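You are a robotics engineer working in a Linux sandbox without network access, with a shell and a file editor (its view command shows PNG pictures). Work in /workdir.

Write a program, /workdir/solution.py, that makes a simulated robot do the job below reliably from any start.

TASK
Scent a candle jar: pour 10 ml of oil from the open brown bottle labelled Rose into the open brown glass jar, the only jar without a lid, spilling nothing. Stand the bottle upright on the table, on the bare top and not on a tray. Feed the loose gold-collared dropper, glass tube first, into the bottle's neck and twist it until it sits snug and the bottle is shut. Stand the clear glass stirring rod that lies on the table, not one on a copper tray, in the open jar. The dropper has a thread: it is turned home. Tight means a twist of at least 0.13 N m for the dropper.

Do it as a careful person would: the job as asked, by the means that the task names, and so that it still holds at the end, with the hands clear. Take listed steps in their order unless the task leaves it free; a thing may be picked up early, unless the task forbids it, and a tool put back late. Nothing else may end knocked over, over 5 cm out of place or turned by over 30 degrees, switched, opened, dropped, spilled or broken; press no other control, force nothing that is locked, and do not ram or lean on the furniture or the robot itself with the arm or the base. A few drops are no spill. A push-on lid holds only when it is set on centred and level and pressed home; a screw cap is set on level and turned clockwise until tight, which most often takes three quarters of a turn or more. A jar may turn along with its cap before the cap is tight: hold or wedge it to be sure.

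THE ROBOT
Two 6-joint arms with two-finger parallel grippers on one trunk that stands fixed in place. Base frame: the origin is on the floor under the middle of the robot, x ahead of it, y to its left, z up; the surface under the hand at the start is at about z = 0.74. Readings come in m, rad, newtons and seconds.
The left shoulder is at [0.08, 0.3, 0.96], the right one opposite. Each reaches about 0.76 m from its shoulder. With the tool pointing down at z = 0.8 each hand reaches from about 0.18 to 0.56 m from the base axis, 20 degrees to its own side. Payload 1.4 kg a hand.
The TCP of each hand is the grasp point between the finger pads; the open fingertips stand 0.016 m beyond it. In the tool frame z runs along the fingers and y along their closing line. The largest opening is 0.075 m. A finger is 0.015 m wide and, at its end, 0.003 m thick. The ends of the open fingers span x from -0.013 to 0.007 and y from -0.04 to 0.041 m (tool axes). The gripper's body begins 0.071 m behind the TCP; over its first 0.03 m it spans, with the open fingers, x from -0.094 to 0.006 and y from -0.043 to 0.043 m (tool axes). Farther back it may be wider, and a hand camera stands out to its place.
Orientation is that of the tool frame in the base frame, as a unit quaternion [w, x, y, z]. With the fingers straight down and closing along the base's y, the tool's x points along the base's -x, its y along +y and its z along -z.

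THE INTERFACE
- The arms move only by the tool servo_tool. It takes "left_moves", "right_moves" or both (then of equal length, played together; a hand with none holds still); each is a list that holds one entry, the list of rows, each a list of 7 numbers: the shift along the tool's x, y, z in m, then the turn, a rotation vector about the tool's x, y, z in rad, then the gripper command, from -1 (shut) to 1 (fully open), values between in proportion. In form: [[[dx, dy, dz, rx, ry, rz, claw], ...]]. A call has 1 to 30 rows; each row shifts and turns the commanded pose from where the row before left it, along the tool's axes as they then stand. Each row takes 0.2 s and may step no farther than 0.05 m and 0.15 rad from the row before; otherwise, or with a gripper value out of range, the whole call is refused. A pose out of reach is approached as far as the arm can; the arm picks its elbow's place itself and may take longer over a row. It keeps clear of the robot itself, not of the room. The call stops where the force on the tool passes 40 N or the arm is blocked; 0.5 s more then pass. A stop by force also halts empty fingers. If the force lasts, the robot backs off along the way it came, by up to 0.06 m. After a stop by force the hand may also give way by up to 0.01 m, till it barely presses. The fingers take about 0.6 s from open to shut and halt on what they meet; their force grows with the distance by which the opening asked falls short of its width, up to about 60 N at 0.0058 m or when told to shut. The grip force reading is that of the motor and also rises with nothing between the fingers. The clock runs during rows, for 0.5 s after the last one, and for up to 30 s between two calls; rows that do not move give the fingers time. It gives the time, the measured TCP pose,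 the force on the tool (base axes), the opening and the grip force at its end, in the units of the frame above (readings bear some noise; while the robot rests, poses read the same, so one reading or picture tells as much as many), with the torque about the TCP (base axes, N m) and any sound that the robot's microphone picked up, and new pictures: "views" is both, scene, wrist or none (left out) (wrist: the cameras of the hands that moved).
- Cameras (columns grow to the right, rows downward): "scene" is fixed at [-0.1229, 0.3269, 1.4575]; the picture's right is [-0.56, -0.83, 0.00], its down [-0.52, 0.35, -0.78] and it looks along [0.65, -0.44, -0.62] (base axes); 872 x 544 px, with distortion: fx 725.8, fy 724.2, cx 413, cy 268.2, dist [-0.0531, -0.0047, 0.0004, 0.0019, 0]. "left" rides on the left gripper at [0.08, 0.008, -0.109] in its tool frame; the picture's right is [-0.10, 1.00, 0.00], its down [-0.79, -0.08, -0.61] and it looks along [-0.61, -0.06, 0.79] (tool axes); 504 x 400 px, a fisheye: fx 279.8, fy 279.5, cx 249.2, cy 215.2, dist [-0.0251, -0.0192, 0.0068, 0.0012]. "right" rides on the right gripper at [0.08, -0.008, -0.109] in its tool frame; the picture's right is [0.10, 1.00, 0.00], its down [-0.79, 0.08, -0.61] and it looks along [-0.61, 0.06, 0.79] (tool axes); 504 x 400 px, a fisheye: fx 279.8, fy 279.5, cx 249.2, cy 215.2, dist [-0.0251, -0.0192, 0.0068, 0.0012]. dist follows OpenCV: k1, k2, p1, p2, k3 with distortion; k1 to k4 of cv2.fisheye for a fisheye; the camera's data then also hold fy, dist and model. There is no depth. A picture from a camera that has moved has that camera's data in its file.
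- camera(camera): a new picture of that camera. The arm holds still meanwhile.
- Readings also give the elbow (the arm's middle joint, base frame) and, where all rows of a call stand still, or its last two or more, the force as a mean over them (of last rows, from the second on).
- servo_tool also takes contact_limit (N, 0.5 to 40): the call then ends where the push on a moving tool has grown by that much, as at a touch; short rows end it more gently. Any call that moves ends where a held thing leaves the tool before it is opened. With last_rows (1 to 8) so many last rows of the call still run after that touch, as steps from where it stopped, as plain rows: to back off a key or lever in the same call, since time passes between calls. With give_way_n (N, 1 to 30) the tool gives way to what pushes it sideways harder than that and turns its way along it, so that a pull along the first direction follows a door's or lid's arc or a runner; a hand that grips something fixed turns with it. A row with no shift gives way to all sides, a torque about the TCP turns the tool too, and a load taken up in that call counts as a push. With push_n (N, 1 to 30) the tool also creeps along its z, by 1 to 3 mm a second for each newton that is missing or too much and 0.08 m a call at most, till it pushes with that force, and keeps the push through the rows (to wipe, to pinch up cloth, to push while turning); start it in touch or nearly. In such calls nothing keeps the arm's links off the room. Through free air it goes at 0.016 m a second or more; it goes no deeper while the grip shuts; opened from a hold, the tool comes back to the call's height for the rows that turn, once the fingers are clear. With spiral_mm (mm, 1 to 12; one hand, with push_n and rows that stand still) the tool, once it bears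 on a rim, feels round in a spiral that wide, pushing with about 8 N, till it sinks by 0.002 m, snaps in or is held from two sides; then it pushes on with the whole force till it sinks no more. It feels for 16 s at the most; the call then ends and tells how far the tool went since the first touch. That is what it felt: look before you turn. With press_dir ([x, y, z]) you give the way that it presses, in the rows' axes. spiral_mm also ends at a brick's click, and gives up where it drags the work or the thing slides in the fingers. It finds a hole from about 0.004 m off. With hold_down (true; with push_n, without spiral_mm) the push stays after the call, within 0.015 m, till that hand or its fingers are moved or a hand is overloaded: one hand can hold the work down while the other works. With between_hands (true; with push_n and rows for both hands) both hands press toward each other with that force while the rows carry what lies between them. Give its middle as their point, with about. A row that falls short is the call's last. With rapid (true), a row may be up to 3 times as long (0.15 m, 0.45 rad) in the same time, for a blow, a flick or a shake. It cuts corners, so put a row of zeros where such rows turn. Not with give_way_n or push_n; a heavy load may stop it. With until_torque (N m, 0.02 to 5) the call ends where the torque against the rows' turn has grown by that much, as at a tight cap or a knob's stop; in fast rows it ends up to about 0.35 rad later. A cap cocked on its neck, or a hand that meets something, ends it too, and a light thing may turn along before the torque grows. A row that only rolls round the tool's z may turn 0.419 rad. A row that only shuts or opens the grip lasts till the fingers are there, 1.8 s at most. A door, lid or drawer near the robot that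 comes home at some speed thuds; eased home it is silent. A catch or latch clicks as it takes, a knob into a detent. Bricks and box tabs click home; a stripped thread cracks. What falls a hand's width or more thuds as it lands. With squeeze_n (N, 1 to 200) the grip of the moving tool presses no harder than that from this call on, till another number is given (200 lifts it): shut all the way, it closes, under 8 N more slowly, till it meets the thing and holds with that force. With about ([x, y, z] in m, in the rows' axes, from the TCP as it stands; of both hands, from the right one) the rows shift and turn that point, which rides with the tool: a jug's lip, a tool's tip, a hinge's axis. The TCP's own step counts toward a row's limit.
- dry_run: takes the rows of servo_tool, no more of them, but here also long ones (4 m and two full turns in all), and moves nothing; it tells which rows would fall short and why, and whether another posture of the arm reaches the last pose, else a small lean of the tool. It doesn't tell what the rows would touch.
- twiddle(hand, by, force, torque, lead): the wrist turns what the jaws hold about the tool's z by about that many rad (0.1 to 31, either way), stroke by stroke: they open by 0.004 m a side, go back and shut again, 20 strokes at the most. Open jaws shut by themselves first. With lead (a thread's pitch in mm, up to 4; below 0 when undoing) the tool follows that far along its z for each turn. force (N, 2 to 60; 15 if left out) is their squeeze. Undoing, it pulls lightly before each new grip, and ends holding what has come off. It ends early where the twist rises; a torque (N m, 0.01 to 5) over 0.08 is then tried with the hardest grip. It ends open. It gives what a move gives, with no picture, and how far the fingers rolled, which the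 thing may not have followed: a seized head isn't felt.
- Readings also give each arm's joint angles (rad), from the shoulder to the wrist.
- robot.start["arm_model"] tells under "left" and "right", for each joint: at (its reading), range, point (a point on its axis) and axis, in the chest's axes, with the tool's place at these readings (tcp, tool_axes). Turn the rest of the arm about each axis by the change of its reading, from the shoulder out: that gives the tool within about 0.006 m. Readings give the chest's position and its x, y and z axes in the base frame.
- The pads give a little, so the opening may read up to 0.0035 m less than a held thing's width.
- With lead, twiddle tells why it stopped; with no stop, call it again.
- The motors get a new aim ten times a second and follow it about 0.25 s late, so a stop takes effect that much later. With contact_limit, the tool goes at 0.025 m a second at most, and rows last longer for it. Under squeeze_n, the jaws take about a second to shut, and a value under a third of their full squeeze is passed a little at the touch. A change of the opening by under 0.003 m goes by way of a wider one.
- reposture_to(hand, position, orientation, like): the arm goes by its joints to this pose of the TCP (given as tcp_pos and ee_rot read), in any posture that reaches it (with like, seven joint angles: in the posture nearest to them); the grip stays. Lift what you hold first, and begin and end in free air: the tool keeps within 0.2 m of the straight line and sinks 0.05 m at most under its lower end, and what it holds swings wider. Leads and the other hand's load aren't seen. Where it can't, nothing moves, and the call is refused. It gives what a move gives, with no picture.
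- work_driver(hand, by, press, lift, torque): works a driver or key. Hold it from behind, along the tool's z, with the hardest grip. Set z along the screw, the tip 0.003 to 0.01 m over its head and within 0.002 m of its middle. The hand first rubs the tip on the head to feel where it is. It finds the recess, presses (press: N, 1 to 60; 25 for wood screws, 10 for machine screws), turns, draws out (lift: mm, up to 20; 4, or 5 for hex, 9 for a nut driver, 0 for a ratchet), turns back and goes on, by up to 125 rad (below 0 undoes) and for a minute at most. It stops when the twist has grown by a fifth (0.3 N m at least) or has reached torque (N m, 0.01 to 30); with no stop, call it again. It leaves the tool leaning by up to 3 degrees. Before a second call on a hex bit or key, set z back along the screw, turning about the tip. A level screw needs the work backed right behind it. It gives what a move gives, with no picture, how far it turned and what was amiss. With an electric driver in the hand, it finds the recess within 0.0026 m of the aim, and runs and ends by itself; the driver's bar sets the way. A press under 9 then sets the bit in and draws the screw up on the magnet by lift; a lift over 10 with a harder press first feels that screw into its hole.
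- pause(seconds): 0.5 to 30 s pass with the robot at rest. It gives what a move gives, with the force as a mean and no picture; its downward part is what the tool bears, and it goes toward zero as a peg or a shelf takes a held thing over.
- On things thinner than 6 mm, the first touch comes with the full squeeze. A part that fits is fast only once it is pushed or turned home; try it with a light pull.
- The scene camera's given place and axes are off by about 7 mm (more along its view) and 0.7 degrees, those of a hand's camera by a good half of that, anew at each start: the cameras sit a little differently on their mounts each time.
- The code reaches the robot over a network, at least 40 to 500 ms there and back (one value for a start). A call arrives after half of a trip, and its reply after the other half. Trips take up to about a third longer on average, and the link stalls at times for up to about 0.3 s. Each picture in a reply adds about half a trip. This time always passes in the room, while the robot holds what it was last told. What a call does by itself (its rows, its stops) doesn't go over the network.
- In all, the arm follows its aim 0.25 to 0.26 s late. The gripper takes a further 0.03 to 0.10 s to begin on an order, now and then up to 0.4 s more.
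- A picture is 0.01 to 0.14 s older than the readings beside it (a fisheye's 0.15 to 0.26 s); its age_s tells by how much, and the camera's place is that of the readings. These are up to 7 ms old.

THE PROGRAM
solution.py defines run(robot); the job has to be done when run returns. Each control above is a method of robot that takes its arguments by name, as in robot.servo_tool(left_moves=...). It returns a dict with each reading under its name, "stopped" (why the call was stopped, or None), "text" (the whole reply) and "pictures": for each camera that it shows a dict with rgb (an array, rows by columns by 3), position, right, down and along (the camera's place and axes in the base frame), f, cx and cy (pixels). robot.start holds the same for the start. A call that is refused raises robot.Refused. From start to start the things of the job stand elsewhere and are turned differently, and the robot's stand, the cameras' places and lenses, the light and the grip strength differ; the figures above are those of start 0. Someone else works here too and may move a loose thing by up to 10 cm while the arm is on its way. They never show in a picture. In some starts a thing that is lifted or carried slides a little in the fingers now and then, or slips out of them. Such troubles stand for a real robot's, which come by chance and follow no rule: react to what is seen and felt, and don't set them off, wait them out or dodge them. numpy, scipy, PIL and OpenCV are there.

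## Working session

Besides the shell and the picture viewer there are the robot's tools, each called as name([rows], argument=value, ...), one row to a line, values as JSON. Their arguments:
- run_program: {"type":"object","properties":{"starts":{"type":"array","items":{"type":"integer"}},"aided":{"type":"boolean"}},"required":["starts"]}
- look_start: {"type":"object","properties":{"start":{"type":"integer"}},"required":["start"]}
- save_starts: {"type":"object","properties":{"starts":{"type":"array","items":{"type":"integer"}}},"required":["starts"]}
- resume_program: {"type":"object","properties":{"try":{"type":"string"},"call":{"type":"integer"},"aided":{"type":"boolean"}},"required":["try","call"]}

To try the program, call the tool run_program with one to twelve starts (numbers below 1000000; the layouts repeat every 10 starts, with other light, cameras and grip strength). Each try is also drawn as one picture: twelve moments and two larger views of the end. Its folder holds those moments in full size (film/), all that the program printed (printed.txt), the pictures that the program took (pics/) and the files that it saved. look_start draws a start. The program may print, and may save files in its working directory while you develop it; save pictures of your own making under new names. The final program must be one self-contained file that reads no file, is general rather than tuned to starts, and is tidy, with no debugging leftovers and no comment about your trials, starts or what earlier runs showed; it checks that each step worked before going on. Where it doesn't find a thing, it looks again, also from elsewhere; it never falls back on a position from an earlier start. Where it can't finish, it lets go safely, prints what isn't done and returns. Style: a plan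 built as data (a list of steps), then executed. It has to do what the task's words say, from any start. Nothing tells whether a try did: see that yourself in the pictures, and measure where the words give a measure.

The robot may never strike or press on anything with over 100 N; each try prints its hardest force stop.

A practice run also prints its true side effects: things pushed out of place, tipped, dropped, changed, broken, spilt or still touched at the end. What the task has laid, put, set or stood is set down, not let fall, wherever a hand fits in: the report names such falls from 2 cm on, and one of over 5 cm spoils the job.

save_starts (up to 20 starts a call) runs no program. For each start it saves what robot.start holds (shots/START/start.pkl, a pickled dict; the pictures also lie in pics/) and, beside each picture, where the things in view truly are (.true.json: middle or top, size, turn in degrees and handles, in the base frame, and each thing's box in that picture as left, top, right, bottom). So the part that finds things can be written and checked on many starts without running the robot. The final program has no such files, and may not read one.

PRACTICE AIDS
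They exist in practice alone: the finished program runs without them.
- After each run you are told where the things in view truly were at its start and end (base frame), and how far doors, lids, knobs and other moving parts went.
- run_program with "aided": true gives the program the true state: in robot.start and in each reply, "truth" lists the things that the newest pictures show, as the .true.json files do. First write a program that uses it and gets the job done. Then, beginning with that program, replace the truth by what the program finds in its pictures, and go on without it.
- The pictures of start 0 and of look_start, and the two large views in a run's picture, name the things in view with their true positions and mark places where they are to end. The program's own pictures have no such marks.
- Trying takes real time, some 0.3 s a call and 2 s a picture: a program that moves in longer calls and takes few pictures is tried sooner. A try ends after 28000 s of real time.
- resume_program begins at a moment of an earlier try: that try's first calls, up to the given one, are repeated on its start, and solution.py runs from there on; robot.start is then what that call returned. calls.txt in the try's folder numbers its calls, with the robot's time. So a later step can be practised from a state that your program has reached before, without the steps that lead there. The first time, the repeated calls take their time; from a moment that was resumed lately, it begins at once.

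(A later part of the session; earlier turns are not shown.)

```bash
        self.let_go(arm)
        self.rig.glide(arm, shifted(arm.aimed_pose(), back), step=0.008)

    def lay_down(self, arm, merit=lambda place: 1.0):
        """Lays the held dropper or rod on free table, where `merit` of its pose is good."""
        name, held, places = arm.holds, arm.pose() @ arm.hold, []
        level = tool_rot(0, np.pi / 2 + np.arctan(arm.hold[2, 2] / arm.hold[0, 2])) @ arm.hold[:3, :3]
        for spot, off in product(grid(np.r_[LAYING_SPOT[:2], KINDS[name].rest], (0.07, 0.25), 0.02), (40, 70, 0, -40, -90)):
            yaw = facing(self.right, spot) + off * DEG
            place = frame(turn((yaw - bearing(level[:, 2])) * UP) @ level, spot)
            if all(self.room_at(ball) > 0.03 for ball in KINDS[name].solid.balls(place)[::3]):
                places.append(place)
        places.sort(key=lambda place: np.dot(apart(place, held), [1, 0.03]))
        place = choose(places, lambda place: min(self.ease_down(arm, place @ inverse(arm.hold), name), merit(place)), f"lay the {name} down")
        self.rig.travel(arm, shifted(place @ inverse(arm.hold), 0.04 * UP))
        self.lower(arm, place @ inverse(arm.hold), 0.05 * UP)

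    def take_lying(self, name, holds):
        """Picks the thing up by one of the holds (hand, sense, lean); where none is in reach, first lays it elsewhere."""
        def merit(hold, pose=None):
            return self.ease_down(hold[0], lying_grasp(name, self.poses[name] if pose is None else pose, *hold[1:]), name)

        def take(holds):
            arm, *how = choose(holds, merit, f"grasp the {name}")
            self.pick(arm, name, lambda pose: lying_grasp(name, pose, *how), 0.05 * UP)
            return arm

        self.find(name, holds[0][0])
        if not any(merit(hold) > 0.3 for hold in holds):
            arm = take(product((self.right, self.left), (-1, 1), np.array([0, -15, 15, -30]) * DEG))
            self.lay_down(arm, lambda place: max(merit(hold, place) for hold in holds))
            self.find(name, holds[0][0])
        take(holds)


class Job(Worker):
    """The steps of scenting the candle jar. Each can be begun again after it has failed."""

    def __init__(self, robot):
        super().__init__(robot)
        self.levels, self.fed, self.wound = [], False, 0.0

    def take_bottle(self):
        arm = self.left
        if arm.holds:
            return
        bottle = self.find("bottle", arm)
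        label, best = label_bearing(self.views["bottle"], bottle), facing(arm, bottle[:3, 3]) - 35 * DEG

        def grasp(yaw, pose=bottle):
            return side_grasp(pose[:3, 3] + 0.044 * UP, yaw, 35 * DEG)

        def back(yaw):
            return 0.025 * UP - 0.05 * heading(yaw)

        yaws = sorted(np.arange(-130, 70, 10) * DEG, key=lambda yaw: abs(yaw - best) + 5 * max(0, -np.cos(yaw - label) - 0.4))
        yaw = choose(yaws, lambda yaw: self.ease(arm, [shifted(grasp(yaw), back(yaw)), grasp(yaw)], 0.057, ["bottle", "dropper"][:1 + self.fed]), "grasp the bottle")
        self.pick(arm, "bottle", lambda pose: grasp(yaw, pose), back(yaw))
        self.regard(arm)

    def tipped(self, yaw, swerve, tilt):
        """The left tool's pose that tips the bottle with its lip over the jar, as low as is safe."""
        hold, way, raised = self.left.hold, heading(yaw + swerve), max(np.cos(tilt), 0)
        lip = self.poses["jar"][:3, 3] + (JAR.height + 0.018) * UP - 0.004 * way
        pose = turned(upright(hold, lip - BOTTLE.height * UP - 0.007 * way, yaw), lip, cross(UP, way) * tilt)
        pose = shifted(pose, 0.085 * raised ** 1.5 * UP)
        balls = np.vstack([hand_balls(2 * BOTTLE.radius), BOTTLE.balls(hold)])
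        while room(np.c_[apply(pose, balls[:, :3]), balls[:, 3]], self.rig.posts["jar"]) < 0.013 + 0.02 * raised:
            pose = shifted(pose, 0.001 * UP)
        return pose

    def gauge(self):
        """How many ml the upright bottle in the hand holds."""
        view = self.see(self.left)
        level = oil_level(view, self.regard(self.left, view), 0.007, self.levels[-1] + 0.002 if self.levels else 0.06)
        mark("level", b=self.left.pose() @ self.left.hold)  # LOG
        if level is None:
            raise Trouble("the oil's level cannot be made out")
        self.levels.append(level)
        self.confirm("jar", view)
        return np.pi * BORE ** 2 * (np.array([self.levels[0], level]) - 0.0015) * 1e6

    def tip(self, way, tilt):
        """Tips the bottle till it has run out to this tilt and rights it again; gives the tilt that it reached."""
        rig, arm, dry = self.rig, self.left, tilt - 12 * DEG

        def swing(start, end, count):
            rig.glide(arm, *[self.tipped(*way, angle) for angle in np.linspace(start, end, count)], step=0.02, swing=0.12)

        def tilt_now():
            return np.arccos((arm.pose() @ arm.hold)[2, 2])

        try:
            swing(0, dry, 16)
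            self.regard(arm)
            swing(dry, tilt - 0.5 * DEG, 14)
            rig.settle(arm, self.tipped(*way, tilt), 0.0005, 3)
            rig.call("pause", seconds=8)
            log("tilt", tilt / DEG, tilt_now() / DEG)  # LOG
            return tilt_now()
        finally:
            if arm.holds:
                swing(tilt_now(), 0, 20)

    def pour(self):
        """Pours in parts, and measures after each what the bottle has lost."""
        arm, tilt = self.left, None
        if "jar" not in self.poses:
            self.find("jar", self.right)
        best = facing(arm, self.poses["jar"][:3, 3])
        ways = [(best + off * DEG, swerve * DEG) for off, swerve in product((-30, -40, -20, -50, -60, 0), (-50, -40, -60, -30, -75))]
        way = choose(ways, lambda way: self.ease(arm, [self.tipped(*way, tilt * DEG) for tilt in range(0, 106, 15)], ignore=["jar"]),
                     "tip the bottle over the jar")
        self.rise(arm)
        self.rig.travel(arm, self.tipped(*way, 0))
        for _ in range(7):
            self.rig.settle(arm, self.tipped(*way, 0), 0.002)
            full, left = self.gauge()
            missing = DOSE - (full - left)
            log("poured", full - left, "of", full)  # LOG
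            if missing < 0.45:
                return
            bias = 0.0 if tilt is None else np.clip(tilt - tilt_that_keeps(left), -1.5 * DEG, 8 * DEG)
            tilt = self.tip(way, tilt_that_keeps(left - missing * (0.7 if tilt is None else 0.9)) + bias)
        raise Trouble("the oil does not run")

    def workable(self, spot):
        """How well both hands can get at a bottle that stands on the spot."""
        ignore = ["bottle", "dropper"][:1 + self.fed]
        return min(self.ease(self.left, [steadying_grasp(spot)], 0.057, ignore), self.ease(self.right, twisting_grasps(spot)[::5], 0.035, ignore))

    def stand_bottle(self):
        """Stands the bottle on a bare spot of the table where both hands can work on it, unless it is on one."""
        arm, foot = self.left, self.poses["bottle"][:3, 3]
        if not arm.holds and self.room_at(foot, ["bottle", "dropper"]) > 0.02 and self.workable(foot) > 0.1:
            return
        self.take_bottle()

        def cost(spot):
            gaps = [min(np.hypot(spot[0] - x, spot[1] - y) for x, y, _, _ in posts) for posts in self.rig.posts.values()]
            return np.linalg.norm((spot - BOTTLE_SPOT) * [1, 0.5, 0]) + 3 * np.maximum(0.115 - np.array(gaps), 0).sum()

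        def merit(place):
            tool = upright(arm.hold, *place)
            return min(self.ease(arm, [shifted(tool, 0.11 * UP), tool, tool @ frame(None, -0.05 * UP)], 0.057), self.workable(place[0]))

        spots = sorted((spot for spot in grid(BOTTLE_SPOT, (0.08, 0.2), 0.02) if self.room_at(spot) > 0.045), key=cost)
        spot, yaw = choose([(spot, facing(arm, spot) - off * DEG) for spot in spots for off in (15, 50)], merit, "stand the bottle on bare table")
        self.rise(arm)
        self.rig.travel(arm, upright(arm.hold, spot + 0.11 * UP, yaw))
        self.rig.glide(arm, upright(arm.hold, spot + 0.03 * UP, yaw))
        self.regard(arm)
        self.lower(arm, upright(arm.hold, spot, yaw), 0.025 * UP - 0.045 * heading(yaw))
        self.confirm("bottle", self.see(arm))

    def over_neck(self, height):
        """The right tool's pose that has the dropper on the bottle's axis, with its collar at this height."""
        foot = self.poses["bottle"][:3, 3]
        return upright(self.right.hold, foot + height * UP, across(foot))

    def feed(self):
        rig, arm = self.rig, self.right
        if self.fed:
            return
        if self.holder("dropper") and not (arm.holds and arm.hold[0, 2] < 0 and arm.hold[2, 2] < -0.15):
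            self.lay_down(self.holder("dropper"))
        if not arm.holds:
            self.take_lying("dropper", [(arm, 1, 20 * DEG)])
        self.park(self.left)
        self.rise(arm)
        rig.travel(arm, self.over_neck(0.195))
        self.watch(arm, self.poses["bottle"][:3, 3] + 0.125 * UP)
        for _ in range(7):
            off = apply(self.sight(arm, "bottle"), TUBE.profile[0, 0] * UP) - self.poses["bottle"][:3, 3]
            log("tip", 1000 * off, *true_gap(self))  # LOG
            if np.hypot(*off[:2]) < 0.0017 and off[2] < BOTTLE.height + 0.009:
                break
            rig.creep(arm, self.over_neck(0.176 if np.hypot(*off[:2]) > 0.005 else 0.169))
            rig.creep(arm, self.over_neck(0.169))
        else:
            raise Trouble("the tube does not come over the bottle's neck")
        for height in (0.164, 0.155, 0.136, 0.118, 0.104):
            rig.creep(arm, self.over_neck(height), 0.0013)
            if apart(arm.pose(), self.over_neck(height))[0] > 0.005:
                raise Trouble("the tube does not go into the bottle")
        self.fed = True

    def steady_bottle(self):
        rig, arm = self.rig, self.left
        if arm.opening > 0:
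            grasp, arm.opening = steadying_grasp(self.poses["bottle"][:3, 3]), 0.057
            rig.travel(arm, shifted(grasp, 0.03 * UP - 0.06 * heading(bearing(grasp[:3, 2]))))
            rig.glide(arm, grasp, step=0.008)
            rig.settle(arm, grasp)
            self.clasp(arm, "bottle")

    def collar_on_bottle(self, *views):
        """How high on the bottle the views show the collar; None where they show none."""
        heights = []
        for view in views:
            bottle = fit(KINDS["bottle"].parts, [view], self.poses["bottle"], [0, 0, 0, 0.002, 0.002, 0.002])[0]
            heights.append(collar_height(view, bottle))
            log("collar", heights[-1], 1000 * (bottle - self.poses["bottle"])[:3, 3], *true_gap(self)); mark("collar", b=bottle)  # LOG
        return None if None in heights else float(np.mean(heights))

    def grasp_collar(self, height, stage, squeeze=200):
        """Brings the right hand's fingers round the collar, at this stage of a stroke, and shuts them."""
        rig, arm = self.rig, self.right
        self.note("bottle", frame(None, np.r_[apply(self.left.pose() @ self.left.hold, height * UP)[:2], self.poses["bottle"][2, 3]]))
        self.note("dropper", shifted(self.poses["bottle"], height * UP))
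        stroke, arm.opening = twisting_grasps(self.poses["bottle"][:3, 3], height), 0.035
        if apart(arm.pose(), stroke[0])[0] > 0.03:
            rig.travel(arm, stroke[7] @ frame(None, -0.05 * UP))
        nearest = np.argmin([apart(arm.pose(), grasp)[1] for grasp in stroke])
        rig.glide(arm, *stroke[nearest:stage:-1], stroke[stage], step=0.008, swing=0.12)
        rig.settle(arm, stroke[stage], 0.0015)
        self.clasp(arm, "dropper", squeeze)
        return stroke

    def seat(self):
        """Feels the collar down over the neck."""
        rig, arm = self.rig, self.right
        if not arm.holds:
            rig.travel(arm, twisting_grasps(self.poses["bottle"][:3, 3])[7] @ frame(None, -0.05 * UP))
        for spiral in (3, 4, 5, None):
            height = self.collar_on_bottle(self.see(arm))
            if height is not None and height < SEATED:
                if arm.holds:
                    self.let_go(arm, 0.015)
                return
            if height is None or spiral is None:
                raise Trouble("the collar does not go over the bottle's neck")
            if not arm.holds:
                self.grasp_collar(height, 7)
                self.carry(arm, "dropper", arm.hold)
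            if height < 0.101:
                rig.creep(arm, self.over_neck(0.104))
            rig.creep(arm, self.over_neck(0.1))
            rig.play({arm: [arm.aim]}, push_n=5, spiral_mm=spiral, press_dir=(-arm.aimed_pose()[2, :3]).tolist())

    def twist(self):
        """Turns the collar, stroke by stroke, till both wrists feel that it is tight."""
        rig, arm, twists = self.rig, self.right, []
        for _ in range(10):
            stroke = self.grasp_collar(0.085, 0, 40)
            for k in range(1, len(stroke), 3):
                rig.glide(arm, *[shifted(grasp, -0.001 * UP) for grasp in stroke[k:k + 3]])
                self.wound += apart(stroke[0], stroke[3])[1]
                twists.append((arm.torque[2] - self.left.torque[2]) / 2)
                if np.mean(twists[-2:]) > TIGHT + np.clip(np.median(twists[:8]), 0, 0.1):
                    log("twists", np.array(twists), self.wound / DEG)  # LOG
                    return
            rig.grip(arm, 0.035)
        log("twists", np.array(twists))  # LOG
        raise Trouble("the dropper does not get tight")

    def leave_bottle(self):
        self.withdraw(self.right)
        self.withdraw(self.left)
        view = self.see(self.right)
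        self.confirm("bottle", view)
        height = self.collar_on_bottle(view)
        if height is None or height > SEATED:
            raise Trouble("the dropper does not sit on the bottle")

    def rod_path(self, hold, yaw, swerve):
        """The tool's poses that bring the rod down into the jar and lean it on the rim."""
        floor = self.poses["jar"][:3, 3] + JAR_FLOOR * UP
        poses = [upright(hold, floor + (ROD.height + lift) * UP, yaw) for lift in (0.105, 0.05, 0.008, 0)]
        return poses[:-1] + [turned(poses[-1], floor, cross(UP, heading(yaw + swerve)) * 17 * DEG)]

    def rod_way(self, arm, hold):
        best = facing(arm, self.poses["jar"][:3, 3])
        ways = [(best + off * DEG, swerve * DEG) for off, swerve in product((0, 20, -20), (0, 50, -50, 90, -90))]
        return choose(ways, lambda way: self.ease(arm, self.rod_path(hold, *way), 0.033, ["jar"]) - 0.15, "reach the jar with the rod")

    def take_rod(self):
        if self.holder("rod"):
            return
        lying, lean, arms = along(KINDS["rod"].rest * UP, [1, 0, 0]), 12 * DEG, []
        for arm in (self.right, self.left):
            with suppress(Trouble):
                self.rod_way(arm, inverse(lying_grasp("rod", lying, 1, lean)) @ lying)
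                arms.append(arm)
        if not arms:
            raise Trouble("neither hand reaches the jar")
        self.take_lying("rod", list(product(arms, (1, -1), [lean])))

    def rod_stands(self):
        self.find("jar", self.left)
        log("rod_in_jar", rod_in_jar(self.views["jar"], self.poses["jar"]), self.rig.robot.truth.get("glass stirring rod")); mark("injar")  # LOG
        return rod_in_jar(self.views["jar"], self.poses["jar"]) > 0.012

    def stand_rod(self):
        rig, jar = self.rig, self.poses["jar"][:3, 3]
        if not self.holder("rod") and "rod" in self.poses and np.linalg.norm((self.poses["rod"][:3, 3] - jar)[:2]) < 0.06 and self.rod_stands():
            return
        self.take_rod()
        arm = self.holder("rod")
        if arm.hold[0, 2] > 0:
            self.carry(arm, "rod", arm.hold @ frame(turn([np.pi, 0, 0])))
        way = self.rod_way(arm, arm.hold)
        self.park(rig.other(arm))
        self.rise(arm)
        rig.travel(arm, self.rod_path(arm.hold, *way)[0])
        self.watch(arm, self.poses["jar"][:3, 3] + 0.16 * UP)
        self.sight(arm, "jar")
        for pose in self.rod_path(arm.hold, *way):
            rig.creep(arm, pose, 0.002)
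            log("rod", 1000 * (arm.pose() - pose)[:3, 3])  # LOG
        self.withdraw(arm)
        if not self.rod_stands():
            raise Trouble("the rod does not stand in the jar")

    def clear_hands(self):
        for arm in self.arms:
            self.park(arm)

    def back_off(self):
        """Takes both hands out of whatever they were at, keeping only what they carry."""
        with suppress(Trouble):
            self.rig.call("pause", seconds=1)
        for arm in (self.right, self.left):
            if (not arm.holds or self.fed and arm.holds == "dropper") and arm.pose()[2, 3] < TABLE + 0.14:
                self.withdraw(arm)
        for arm in sorted(self.arms, key=lambda arm: bool(arm.holds)):
            if arm.holds:
                self.rise(arm)
            self.park(arm)

    def look_again(self, names):
        for name in names:
            if not self.holder(name):
                self.find(name, self.left)
                if name == "bottle":
                    self.fed = not self.holder("dropper") and self.collar_on_bottle(*self.views[name]) is not None
        self.clear_hands()

    def give_up(self):
        with suppress(Trouble):
            self.back_off()
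        for arm in self.arms:
            with suppress(Trouble):
                if arm.holds == "bottle":
                    self.stand_bottle()
                elif arm.holds:
                    self.lay_down(arm)
                self.park(arm)


Step = namedtuple("Step", "goal actions look_again_for")
PLAN = [
    Step("survey the table", [Job.survey], []),
    Step("pour 10 ml of oil into the jar", [Job.take_bottle, Job.pour], ["jar"]),
    Step("stand the bottle on the bare table", [Job.stand_bottle], ["bottle"]),
    Step("feed the dropper into the bottle and twist it tight",
         [Job.stand_bottle, Job.feed, Job.steady_bottle, Job.seat, Job.twist, Job.leave_bottle], ["bottle"]),
    Step("stand the rod in the jar", [Job.stand_rod], ["jar"]),
    Step("clear the hands", [Job.clear_hands], []),
]
ATTEMPTS = 6


def carry_out(job, step):
    """Does a step, and begins it anew with a fresh look where it fails; tells whether it got done."""
    for attempt in range(ATTEMPTS):
        try:
            if attempt:
                job.back_off()
                job.look_again(step.look_again_for)
            for action in step.actions:
                action(job)
                checkpoint(job.rig, job, action.__name__)  # LOG
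            return True
        except Trouble as trouble:
            print(f"While trying to {step.goal}: {trouble}.")
            log("TROUBLE", trouble)  # LOG
    return False


def run(robot):
    job = Job(robot)
    for number, step in enumerate(PLAN):
        if not carry_out(job, step):
            job.give_up()
            print("Not done: " + "; ".join(step.goal for step in PLAN[number:]) + ".")
            return
    print("The job is done.")
E
sed -i 's/^TIGHT = 0.22/TIGHT = 0.22\nSEATED = 0.09/' job.py
python3 - <<'E'
s=open('/workdir/dev/vision.py').read()
s=s.replace('spread least width")','spread least sure width")').replace("0.4, 0.072","0.4, 0.4, 0.072").replace("0.35, 0.031","0.3, 0.4, 0.031").replace("0.3, 0.0195","0.3, 0.4, 0.0195").replace("0.2, 0.0065","0.2, 0.25, 0.0065")
open('/workdir/dev/vision.py','w').write(s)
s=open('/workdir/dev/x.py').read()
s=s.replace("def run(robot):","_run = run\ndef run(robot):")
s=s.replace('''    if isinstance(a, np.ndarray):''','''    if isinstance(a, Arm): return a.side
    if isinstance(a, np.ndarray):''')
open('/workdir/dev/x.py','w').write(s)
E
cat > e7.py <<'E'
def main(robot):
    _run(Proxy(robot))
E
cat > e9.py <<'E'
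def main(robot):
    global DOSE
    J = Job(Proxy(robot)); rig, L, R = J.rig, J.left, J.right
    J.survey(); J.take_bottle(); checkpoint(rig, J, "take_bottle")
    x = J.poses["jar"][:3, 3]
    J.note("jar", frame(None, [0.42, 0.24, TABLE] if x[1] < 0.15 else [0.42, 0.33, TABLE])); J.confirm = lambda *a: None
    if x[0] > 0.575: DOSE = 15.0
    J.pour()
E
python3 build.py base survey motion vision job devtools x e9; python3 -m py_compile ../solution.py
```

```text
(no output)
```

run_program(starts=[0,3], aided=true)

```text
start 0: the program ran to its end; ended at 175 s after 93 calls; force stops 0; side effects: spilled 10 ml or g; drop rose is still touched; something was spilt; picture: runs/021_start0/film.png
truly, at the start (base frame, m): dropper bottle middle [0.465, 0.13, 0.787], turned -90.0 degrees; candle jar middle [0.548, 0.095, 0.785], turned -50.0 degrees; white table top [0.53, 0.0, 0.74], turned -90.0 degrees; glass stirring rod middle [0.32, -0.029, 0.744], turned -119.0 degrees; scent wheel chart middle [0.468, 0.358, 0.74], its own corners [[0.531, 0.421, 0.74], [0.405, 0.421, 0.74], [0.405, 0.295, 0.74], [0.531, 0.295, 0.74]], 100% lying open; scent wheel chart middle [0.475, -0.367, 0.74], its own corners [[0.413, -0.303, 0.74], [0.411, -0.429, 0.741], [0.537, -0.431, 0.74], [0.539, -0.305, 0.74]], 100% lying open; fragrance sheet middle [0.539, -0.231, 0.74], its own corners [[0.645, -0.287, 0.74], [0.644, -0.173, 0.74], [0.432, -0.175, 0.74], [0.433, -0.289, 0.74]], 100% lying open; pen middle [0.545, -0.448, 0.744], turned -4.0 degrees; fragrance sheet middle [0.51, 0.489, 0.74], its own corners [[0.617, 0.434, 0.74], [0.615, 0.548, 0.74], [0.403, 0.545, 0.74], [0.405, 0.431, 0.741]], 100% lying open; pen middle [0.553, -0.484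, 0.744], turned 1.0 degrees; dropper middle [0.354, 0.06, 0.751], turned -90.0 degrees; copper tray middle [0.533, 0.095, 0.747], turned -89.0 degrees; instruction card middle [0.54, -0.09, 0.74], turned -91.0 degrees; pen middle [0.561, -0.52, 0.744], turned 6.0 degrees; wooden wick holder middle [0.529, 0.051, 0.743], turned 1.0 degrees; round-headed scent strip middle [0.595, 0.078, 0.751], turned 43.0 degrees
truly, at the end (base frame, m): dropper bottle middle [0.424, 0.246, 0.918], turned -70.0 degrees; candle jar middle [0.548, 0.095, 0.785], turned -50.0 degrees; white table top [0.53, 0.0, 0.74], turned -90.0 degrees; glass stirring rod middle [0.32, -0.029, 0.744], turned -119.0 degrees; scent wheel chart middle [0.468, 0.358, 0.74], its own corners [[0.531, 0.421, 0.74], [0.405, 0.421, 0.74], [0.405, 0.295, 0.74], [0.531, 0.295, 0.74]], 100% lying open; copper tray middle [0.533, 0.095, 0.747], turned -89.0 degrees; scent wheel chart middle [0.475, -0.367, 0.74], its own corners [[0.413, -0.303, 0.74], [0.411, -0.429, 0.741], [0.537, -0.431, 0.74], [0.539, -0.305, 0.74]], 100% lying open; dropper middle [0.354, 0.06, 0.751], turned -90.0 degrees; wooden wick holder middle [0.529, 0.051, 0.743], turned 1.0 degrees; unit button middle [0.447, 0.006, 0.758], slid to -0.0 (shut 0.0, open 0.001); round-headed scent strip middle [0.595, 0.078, 0.751], turned 43.0 degrees; round-headed scent strip middle [0.595, 0.079, 0.75], turned 46.0 degrees; power button middle [0.437, 0.001, 0.758], slid to -0.0 (shut 0.0, open 0.001); round-headed scent strip middle [0.596, 0.075, 0.75], turned 41.0 degrees; hold button middle [0.447, -0.004, 0.758], slid to -0.0 (shut 0.0, open 0.001); probe thermometer middle [0.532, 0.004, 0.749], turned 2.0 degrees
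truly, parts that move: ink pad's lid turns from 0 (shut) to 180 (open) degrees: 180 at the start, 180 to 180 on the way, 180 at the end; power button slides from 0 (shut) to 1 (open) mm: -0 at the start, -0 to -0 on the way, -0 at the end; unit button slides from 0 (shut) to 1 (open) mm: -0 at the start, -0 to -0 on the way, -0 at the end; hold button slides from 0 (shut) to 1 (open) mm: -0 at the start, -0 to -0 on the way, -0 at the end; kitchen scale tare button slides from 0 (shut) to 2 (open) mm: -0 at the start, -0 to -0 on the way, -0 at the end

start 3: the program ran to its end; ended at 229 s after 119 calls; force stops 0; side effects: spilled 16 ml or g; drop rose is still touched; something was spilt; picture: runs/021_start3/film.png
truly, at the start (base frame, m): dropper bottle middle [0.518, 0.032, 0.787], turned -64.0 degrees; candle jar middle [0.598, 0.045, 0.785], turned -50.0 degrees; white table top [0.58, -0.05, 0.74], turned -90.0 degrees; glass stirring rod middle [0.402, -0.117, 0.744], turned 79.0 degrees; scent wheel chart middle [0.518, 0.308, 0.74], its own corners [[0.581, 0.371, 0.74], [0.455, 0.371, 0.74], [0.455, 0.245, 0.74], [0.581, 0.245, 0.74]], 100% lying open; scent wheel chart middle [0.525, -0.417, 0.74], its own corners [[0.463, -0.353, 0.74], [0.461, -0.479, 0.741], [0.587, -0.481, 0.74], [0.589, -0.355, 0.74]], 100% lying open; fragrance sheet middle [0.589, -0.281, 0.74], its own corners [[0.695, -0.337, 0.74], [0.694, -0.223, 0.74], [0.482, -0.225, 0.74], [0.483, -0.339, 0.74]], 100% lying open; fragrance sheet middle [0.56, 0.439, 0.74], its own corners [[0.667, 0.384, 0.74], [0.665, 0.498, 0.74], [0.453, 0.495, 0.74], [0.455, 0.381, 0.741]], 100% lying open; instruction card middle [0.59, -0.14, 0.74], turned -91.0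 degrees; hold button middle [0.497, -0.054, 0.758], slid to -0.0 (shut 0.0, open 0.001); power button middle [0.487, -0.049, 0.758], slid to -0.0 (shut 0.0, open 0.001); unit button middle [0.497, -0.044, 0.758], slid to -0.0 (shut 0.0, open 0.001); pen middle [0.595, -0.498, 0.744], turned -4.0 degrees; probe thermometer middle [0.582, -0.046, 0.749], turned 2.0 degrees; dropper middle [0.404, 0.01, 0.751], turned -90.0 degrees; pen middle [0.603, -0.534, 0.744], turned 1.0 degrees
truly, at the end (base frame, m): dropper bottle middle [0.415, 0.238, 0.916], turned -74.0 degrees; candle jar middle [0.598, 0.045, 0.785], turned -50.0 degrees; white table top [0.58, -0.05, 0.74], turned -90.0 degrees; glass stirring rod middle [0.402, -0.117, 0.744], turned 79.0 degrees; scent wheel chart middle [0.518, 0.308, 0.74], its own corners [[0.581, 0.371, 0.74], [0.455, 0.371, 0.74], [0.455, 0.245, 0.74], [0.581, 0.245, 0.74]], 100% lying open; dropper middle [0.404, 0.01, 0.751], turned -90.0 degrees; scent wheel chart middle [0.525, -0.417, 0.74], its own corners [[0.463, -0.353, 0.74], [0.461, -0.479, 0.741], [0.587, -0.481, 0.74], [0.589, -0.355, 0.74]], 100% lying open; fragrance sheet middle [0.56, 0.439, 0.74], its own corners [[0.667, 0.384, 0.74], [0.665, 0.498, 0.74], [0.453, 0.495, 0.74], [0.455, 0.381, 0.741]], 100% lying open; copper tray middle [0.583, 0.045, 0.747], turned -89.0 degrees; unit button middle [0.497, -0.044, 0.758], slid to -0.0 (shut 0.0, open 0.001); power button middle [0.487, -0.049, 0.758], slid to -0.0 (shut 0.0, open 0.001); wooden wick holder middle [0.579, 0.001, 0.743], turned 1.0 degrees; hold button middle [0.497, -0.054, 0.758], slid to -0.0 (shut 0.0, open 0.001); probe thermometer middle [0.582, -0.046, 0.749], turned 2.0 degrees; round-headed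 scent strip middle [0.644, 0.028, 0.751], turned 43.0 degrees; round-headed scent strip middle [0.645, 0.029, 0.75], turned 46.0 degrees
truly, parts that move: hold button slides from 0 (shut) to 1 (open) mm: -0 at the start, -0 to -0 on the way, -0 at the end; power button slides from 0 (shut) to 1 (open) mm: -0 at the start, -0 to -0 on the way, -0 at the end; unit button slides from 0 (shut) to 1 (open) mm: -0 at the start, -0 to -0 on the way, -0 at the end; kitchen scale tare button slides from 0 (shut) to 2 (open) mm: -0 at the start, -0 to -0 on the way, -0 at the end
```

```bash
cd /workdir; for n in 0 3; do cat runs/021_start$n/log.txt | cut -c1-200; echo; done
```

```text
[47/-1]   guess jar [0.54  0.1   0.741] 0.7381
[47/-1]   guess jar [0.55  0.1   0.741] 0.6628
[47/-1] locate jar [[-0.    -0.     1.   ] [ 0.543  0.101  0.742]] 0.7846
[47/-1]   guess bottle [0.46  0.135 0.741] 0.5387
[47/-1]   guess bottle [0.47  0.14  0.741] 0.4375
[47/-1] locate bottle [[0.001 0.    1.   ] [0.46  0.136 0.742]] 0.708
[47/-1]   guess dropper [0.328 0.065 0.75 ] 0.9772
[47/-1] locate dropper [[-1.    -0.007  0.001] [ 0.326  0.065  0.751]] 0.8348
[47/-1]   guess rod [ 0.311 -0.021  0.744] 0.5232
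[47/-1] locate rod [[ 0.488  0.873  0.002] [ 0.316 -0.024  0.744]] 0.9313
[53/1]   guess jar [0.53  0.106 0.741] 0.7519
[53/1]   guess jar [0.54  0.106 0.741] 0.7424
[53/1] locate jar [[0.    0.    1.   ] [0.544 0.101 0.742]] 0.7205
[53/1]   guess bottle [0.47  0.131 0.741] 0.5683
[53/1]   guess bottle [0.48  0.131 0.741] 0.5554
[53/1]   guess bottle [0.46  0.131 0.741] 0.4072
[53/1]   guess bottle [0.48  0.116 0.741] 0.393
[53/1]   guess bottle [0.49  0.131 0.741] 0.35
[53/1]   guess bottle [0.485 0.106 0.741] 0.3455
[53/1] locate bottle [[0.    0.001 1.   ] [0.461 0.135 0.742]] 0.5635
[53/1] choose grasp the bottle 1 -1.047
[56/2] confirm bottle [ 0.8 -2.3 -0.4] 0.8361
[61/3] confirm bottle [-0.453  0.186  0.564] 0.8284
[62/3] picked bottle 0.0309 [36.7 -0.  24.3] [ 2.2 -0.5  0.8]
[65/4] regard bottle 0.9062 [ 0.887 -0.593 -0.665] [ 0.651  0.619 -0.906]
[65/4] CHECKPOINT take_bottle
[65/4] choose tip the bottle over the jar 1 (-0.6891 -0.8727)
[71/5] regard bottle 0.873 [-0.656  0.116  1.071] [ 0.279 -0.275 -0.384]
[71/5] level 36.2 0.06104
[71/5] poured 0 of 19.87
[74/6] regard bottle 0.9048 [ 1.374  0.234 -1.198] [-0.586  0.115  0.807]
[79/6] tilt 91.5 92.05
[82/7] regard bottle 0.873 [-1.251 -0.102  1.087] [ 0.441 -0.148 -0.611]
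[82/7] level 22.8 0.06575
[82/7] poured 7.672 of 19.87
[85/8] regard bottle 0.8976 [ 1.218  0.495 -1.397] [-0.516  0.004  0.715]
[90/8] tilt 93.36 93.55
[93/9] regard bottle 0.874 [-1.271 -0.707  1.309] [ 0.698 -0.003 -0.961]
[93/9] level 19.2 0.06272
[93/9] poured 9.733 of 19.87

[47/-1]   guess jar [0.61  0.065 0.741] 0.6507
[47/-1]   guess jar [0.6   0.065 0.741] 0.6483
[47/-1] locate jar [[-0.     0.     1.   ] [ 0.608  0.061  0.742]] 0.7977
[47/-1]   guess bottle [0.53  0.045 0.741] 0.5846
[47/-1]   guess bottle [0.525 0.055 0.741] 0.4395
[47/-1] locate bottle [[-0.    -0.     1.   ] [ 0.528  0.046  0.742]] 0.7003
[47/-1]   guess dropper [0.394 0.019 0.75 ] 1
[47/-1] locate dropper [[-1.    -0.021 -0.002] [ 0.392  0.02   0.751]] 0.8805
[47/-1]   guess rod [ 0.417 -0.096  0.744] 0.3781
[47/-1] locate rod [[ 0.175  0.985 -0.002] [ 0.416 -0.105  0.744]] 0.9552
[53/1]   guess jar [0.598 0.066 0.741] 0.6938
[53/1]   guess jar [0.608 0.066 0.741] 0.6886
[53/1] locate jar [[0.    0.    1.   ] [0.608 0.061 0.742]] 0.7453
[53/1]   guess bottle [0.528 0.046 0.741] 0.6203
[53/1]   guess bottle [0.538 0.041 0.741] 0.4945
[53/1] locate bottle [[ 0.    -0.     1.   ] [ 0.528  0.046  0.742]] 0.6529
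[53/1] choose grasp the bottle 0.762 -0.5236
[56/2] confirm bottle [ 1.7 -1.3 -0.3] 0.8033
[63/3] confirm bottle [-0.691  0.829  0.899] 0.8433
[64/3] picked bottle 0.0306 [36.9 -0.  23.5] [ 0.822 -1.02   0.739]
[67/4] regard bottle 0.8952 [ 1.078 -0.824 -0.638] [ 0.886  0.163 -1.22 ]
[67/4] CHECKPOINT take_bottle
[67/4] choose tip the bottle over the jar 1 (-0.6888 -0.8727)
[73/5] regard bottle 0.896 [ 0.468  0.696 -1.434] [-1.3 -0.4  1.8]
[73/5] level 36.4 0.06577
[73/5] poured 0 of 19.98
[76/6] regard bottle 0.904 [0.114 0.723 0.365] [ 0.586 -0.182 -0.833]
[81/6] tilt 93.58 93.9
[85/7] regard bottle 0.92 [-0.009 -0.654 -0.538] [-0.584  0.211  0.831]
[85/7] level 19.2 0.06371
[85/7] poured 9.848 of 19.98
[88/8] regard bottle 0.896 [0.256 0.473 0.233] [ 0.596 -0.018 -0.849]
[93/8] tilt 97.04 97.28
[97/9] regard bottle 0.9274 [-0.011 -0.689  0.056] [-0.772  0.046  1.107]
[97/9] level 12.4 0.05625
[97/9] poured 13.74 of 19.98
[100/10] regard bottle 0.8952 [ 0.153  0.569 -0.162] [ 0.514 -0.061 -0.742]
[103/10] tilt 98.14 98
[107/11] regard bottle 0.9187 [-0.21  -0.402 -0.84 ] [-0.889  0.175  1.301]
[107/11] level 12.4 0.05634
[107/11] poured 13.74 of 19.98
[110/12] regard bottle 0.8968 [0.41  0.685 0.971] [ 0.978 -0.136 -1.426]
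[115/12] tilt 98.86 99.16
[119/13] regard bottle 0.9024 [-0.122 -0.941 -1.041] [-1.1  0.2  1.5]
[119/13] level 10.4 0.05394
[119/13] poured 14.89 of 19.98
```

```bash
cd /workdir/dev; ls -la; wc -l base.py survey.py motion.py vision.py job.py devtools.py x.py e7.py build.py; cat build.py; cat base.py
```

```text
total 308
drwxr-xr-x 2 agent agent  4096 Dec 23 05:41 .
drwxr-xr-x 8 agent agent  4096 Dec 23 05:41 ..
-rw-r--r-- 1 agent agent  1102 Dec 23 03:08 a1.py
-rw-r--r-- 1 agent agent   287 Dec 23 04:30 a10.py
-rw-r--r-- 1 agent agent   454 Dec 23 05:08 a11.py
-rw-r--r-- 1 agent agent   524 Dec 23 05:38 a12.py
-rw-r--r-- 1 agent agent   704 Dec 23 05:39 a13.py
-rw-r--r-- 1 agent agent   324 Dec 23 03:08 a2.py
-rw-r--r-- 1 agent agent  2150 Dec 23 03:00 a3.py
-rw-r--r-- 1 agent agent  2312 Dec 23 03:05 a4.py
-rw-r--r-- 1 agent agent  1169 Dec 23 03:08 a5.py
-rw-r--r-- 1 agent agent  1565 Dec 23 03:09 a6.py
-rw-r--r-- 1 agent agent   614 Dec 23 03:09 a7.py
-rw-r--r-- 1 agent agent   558 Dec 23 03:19 a8.py
-rw-r--r-- 1 agent agent   150 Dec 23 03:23 a9.py
-rw-r--r-- 1 agent agent  5456 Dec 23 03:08 ba0.py
-rw-r--r-- 1 agent agent  7584 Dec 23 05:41 base.py
-rw-r--r-- 1 agent agent  5478 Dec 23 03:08 base0.py
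-rw-r--r-- 1 agent agent   202 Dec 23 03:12 build.py
-rw-r--r-- 1 agent agent  2419 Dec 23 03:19 calib.py
-rw-r--r-- 1 agent agent  1866 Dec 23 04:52 devtools.py
-rw-r--r-- 1 agent agent  1457 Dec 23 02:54 e1.py
-rw-r--r-- 1 agent agent  1959 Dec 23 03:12 e2.py
-rw-r--r-- 1 agent agent   192 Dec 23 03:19 e3.py
-rw-r--r-- 1 agent agent  2921 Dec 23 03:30 e4.py
-rw-r--r-- 1 agent agent  1146 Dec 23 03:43 e5.py
-rw-r--r-- 1 agent agent  2226 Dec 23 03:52 e6.py
-rw-r--r-- 1 agent agent    40 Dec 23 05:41 e7.py
-rw-r--r-- 1 agent agent  2350 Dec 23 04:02 e8.py
-rw-r--r-- 1 agent agent   359 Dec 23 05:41 e9.py
-rw-r--r-- 1 agent agent  1706 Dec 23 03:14 fake.py
-rw-r--r-- 1 agent agent 35017 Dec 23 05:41 job.py
-rw-r--r-- 1 agent agent 20361 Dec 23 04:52 job_v1.py
-rw-r--r-- 1 agent agent 28819 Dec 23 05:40 job_v2.py
-rw-r--r-- 1 agent agent  1314 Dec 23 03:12 k1.py
-rw-r--r-- 1 agent agent   287 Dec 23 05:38 lv.py
-rw-r--r-- 1 agent agent   458 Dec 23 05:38 lv2.py
-rw-r--r-- 1 agent agent 11536 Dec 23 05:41 motion.py
-rw-r--r-- 1 agent agent  2307 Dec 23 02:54 motion0.py
-rw-r--r-- 1 agent agent  1559 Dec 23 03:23 offline.py
-rw-r--r-- 1 agent agent   967 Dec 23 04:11 resurvey.py
-rw-r--r-- 1 agent agent   882 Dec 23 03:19 show.py
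-rw-r--r-- 1 agent agent 10612 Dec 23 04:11 survey.py
-rw-r--r-- 1 agent agent   717 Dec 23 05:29 sv.py
-rw-r--r-- 1 agent agent 19007 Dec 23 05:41 vision.py
-rw-r--r-- 1 agent agent  1694 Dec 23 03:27 vt.py
-rw-r--r-- 1 agent agent  1669 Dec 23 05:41 x.py
  192 base.py
  191 survey.py
  238 motion.py
  343 vision.py
  704 job.py
   37 devtools.py
   34 x.py
    2 e7.py
    5 build.py
 1746 total
import sys
out=[]
for f in sys.argv[1:]:
    out.append(''.join(l for l in open(f'/workdir/dev/{f}.py') if '# DEV' not in l).strip('\n'))
open('/workdir/solution.py','w').write('\n\n\n'.join(out)+'\n')
from collections import namedtuple
from contextlib import suppress
from itertools import product

import cv2
import numpy as np
from scipy.optimize import least_squares
from scipy.spatial.transform import Rotation

UP = np.array([0.0, 0.0, 1.0])
DEG = np.pi / 180
TABLE = 0.74
SIDES = ("left", "right")


def unit(v):
    v = np.asarray(v, float)
    return v / np.linalg.norm(v, axis=-1, keepdims=True)


def turn(vec):
    return cv2.Rodrigues(np.asarray(vec, float))[0]


def turn_vec(rot):
    return cv2.Rodrigues(np.ascontiguousarray(rot))[0].ravel()


def cross(a, b):
    a, b = np.asarray(a), np.asarray(b)
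    return a[..., [1, 2, 0]] * b[..., [2, 0, 1]] - a[..., [2, 0, 1]] * b[..., [1, 2, 0]]


def frame(rot=None, pos=None):
    out = np.eye(4)
    if rot is not None:
        out[:3, :3] = rot
    if pos is not None:
        out[:3, 3] = pos
    return out


def inverse(pose):
    return frame(pose[:3, :3].T, -pose[:3, :3].T @ pose[:3, 3])


def apply(pose, points):
    return np.asarray(points, float) @ pose[:3, :3].T + pose[:3, 3]


def shifted(pose, by):
    return frame(pose[:3, :3], pose[:3, 3] + by)


def heading(yaw):
    return np.array([np.cos(yaw), np.sin(yaw), 0.0])


def bearing(way):
    return np.arctan2(way[1], way[0])


def tool_rot(yaw, dip):
    """Tool axes for fingers that point along `yaw`, `dip` below the horizon, and close level."""
    z = heading(yaw) * np.cos(dip) - UP * np.sin(dip)
    y = heading(yaw + np.pi / 2)
    return np.column_stack([cross(y, z), y, z])


class View:
    """A picture with its lens and its pose."""

    def __init__(self, picture):
        self.rgb = np.asarray(picture["rgb"], np.uint8)
        self.focal = np.array([picture["f"], picture.get("fy", picture["f"])])
        self.centre = np.array([picture["cx"], picture["cy"]])
        self.fisheye = picture.get("model") == "fisheye"
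        self.dist = np.asarray(picture.get("dist", np.zeros(5)), float)
        u, _, vt = np.linalg.svd(np.column_stack([picture[k] for k in ("right", "down", "along")]))
        self.pose = frame(u @ vt, picture["position"])

    def distort(self, xy):
        k1, k2, p1, p2, k3 = self.dist
        x, y = xy[..., 0], xy[..., 1]
        r2 = np.minimum(x * x + y * y, 2.0)
        gain = 1 + r2 * (k1 + r2 * (k2 + r2 * k3))
        return np.stack([x * gain + 2 * p1 * x * y + p2 * (r2 + 2 * x * x),
                         y * gain + 2 * p2 * x * y + p1 * (r2 + 2 * y * y)], -1)

    def bend(self, angle):
        k1, k2, k3, k4 = self.dist
        a2 = angle * angle
        return angle * (1 + a2 * (k1 + a2 * (k2 + a2 * (k3 + a2 * k4))))

    def pixels(self, local):
        if self.fisheye:
            radius = np.hypot(local[..., 0], local[..., 1]) + 1e-12
            flat = local[..., :2] * (self.bend(np.arctan2(radius, local[..., 2])) / radius)[..., None]
        else:
            flat = self.distort(local[..., :2] / np.maximum(local[..., 2:], 1e-3))
        return flat * self.focal + self.centre

    def project(self, points, pose=None):
        return self.pixels(apply(inverse(self.pose if pose is None else pose), points))

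    def local_rays(self, pixels):
        flat = (np.asarray(pixels, float) - self.centre) / self.focal
        if self.fisheye:
            radius = np.linalg.norm(flat, axis=-1, keepdims=True) + 1e-12
            angle = radius.copy()
            for _ in range(10):
                angle += radius - self.bend(angle)
            return np.concatenate([flat / radius * np.sin(angle), np.cos(angle)], -1)
        xy = flat.copy()
        for _ in range(8):
            xy += flat - self.distort(xy)
        return unit(np.concatenate([xy, np.ones_like(xy[..., :1])], -1))

    def rays(self, pixels):
        return self.local_rays(pixels) @ self.pose[:3, :3].T

    def on_level(self, pixels, z):
        rays = self.rays(pixels)
        return self.pose[:3, 3] + rays * ((z - self.pose[2, 3]) / np.minimum(rays[..., 2:], -1e-3))


class Chain:
    """One arm's kinematics: as its motors report it, and as it truly stands."""

    OFFSET, SAG, MOUNT, BASE, LINKS = slice(0, 6), slice(6, 12), slice(12, 18), slice(18, 24), slice(24, 28)
    USUAL = np.r_[np.zeros(6), np.array([0, 0.045, 0, 0.4, 0.25, 0]) * DEG, np.zeros(16)]
    SPREAD = np.r_[np.array([1, 1, 1, 4, 2, 2.5, 0.01, 0.02, 0.05, 0.25, 0.2, 0.01]) * DEG,
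                   [0.35 * DEG] * 3, [0.0035] * 3, np.array([0.25, 0.7, 0.01]) * DEG, [0.002, 0.002, 0.005],
                   [0.0015] * 4]
    BACKLASH = np.array([0.15, 0.05, 0.02, 0.02, 0.04, 0.05]) * DEG
    MASSES = np.array([0.1, 1.47, 0.98, 0.47, 0.4, 0.6])

    def __init__(self, model, chest):
        self.live = [i for i, axis in enumerate(model["axis"]) if np.any(axis)]
        self.axes = unit(np.array(model["axis"])[self.live]) @ chest[:3, :3].T
        self.points = apply(chest, np.array(model["point"])[self.live])
        self.rest = np.array(model["at"])[self.live]
        self.low, self.high = np.array(model["range"])[self.live].T
        u, _, vt = np.linalg.svd(np.array(model["tool_axes"]).T)
        self.tool = chest @ frame(u @ vt, model["tcp"])
        self.errors = self.USUAL.copy()

    def reported(self, joints):
        """The tool's pose, and each joint's point and axis, by the motors' reckoning."""
        rot, pos, points, axes = np.eye(3), np.zeros(3), [], []
        for axis, point, angle in zip(self.axes, self.points, joints - self.rest):
            points.append(rot @ point + pos)
            axes.append(rot @ axis)
            rot = rot @ turn(axis * angle)
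            pos = points[-1] - rot @ point
        return frame(rot, pos) @ self.tool, np.array(points), np.array(axes)

    def load(self, joints):
        tool, points, axes = self.reported(joints)
        centres = (points + np.vstack([points[1:], apply(tool, [-0.044, 0, -0.05])])) / 2
        beyond = np.cumsum(self.MASSES[::-1])[::-1, None]
        moment = np.cumsum((centres * self.MASSES[:, None])[::-1], 0)[::-1] - beyond * points
        return np.sum(axes * cross(moment, -9.81 * UP), 1)

    def actual(self, joints, play=0.0):
        """Like `reported`, with the errors that the survey has found."""
        errors = self.errors
        tool, points, axes = self.reported(joints + errors[self.OFFSET] + errors[self.SAG] * self.load(joints) + play)
        lean = turn(errors[self.BASE][:3])
        base = frame(lean, points[0] - lean @ points[0] + errors[self.BASE][3:])
        tool = shifted(tool, errors[self.LINKS] @ unit(np.diff(points[1:], axis=0)))
        return base @ tool, apply(base, points), axes @ lean.T

    def solve(self, goal, seed, forward=None):
        """Joint angles that bring the tool to the pose, or None."""
        joints, before = np.array(seed, float), np.inf
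        for count in range(40):
            pose, points, axes = (forward or self.actual)(joints)
            miss = np.r_[goal[:3, 3] - pose[:3, 3], 0.2 * turn_vec(goal[:3, :3] @ pose[:3, :3].T)]
            size = np.linalg.norm(miss)
            if size < 5e-5:
                return joints
            if count > 8 and size > 0.98 * before:
                break
            jac = np.vstack([cross(axes, pose[:3, 3] - points).T, 0.2 * axes.T])
            step = np.linalg.solve(jac.T @ jac + 1e-5 * np.eye(6), jac.T @ miss)
            joints = np.clip(joints + step * min(1.0, 0.4 / np.abs(step).max()), self.low - 0.1, self.high + 0.1)
            before = size
        return None

    def margin(self, joints):
        return -1.0 if joints is None else float(np.minimum(joints - self.low, self.high - joints).min())
```

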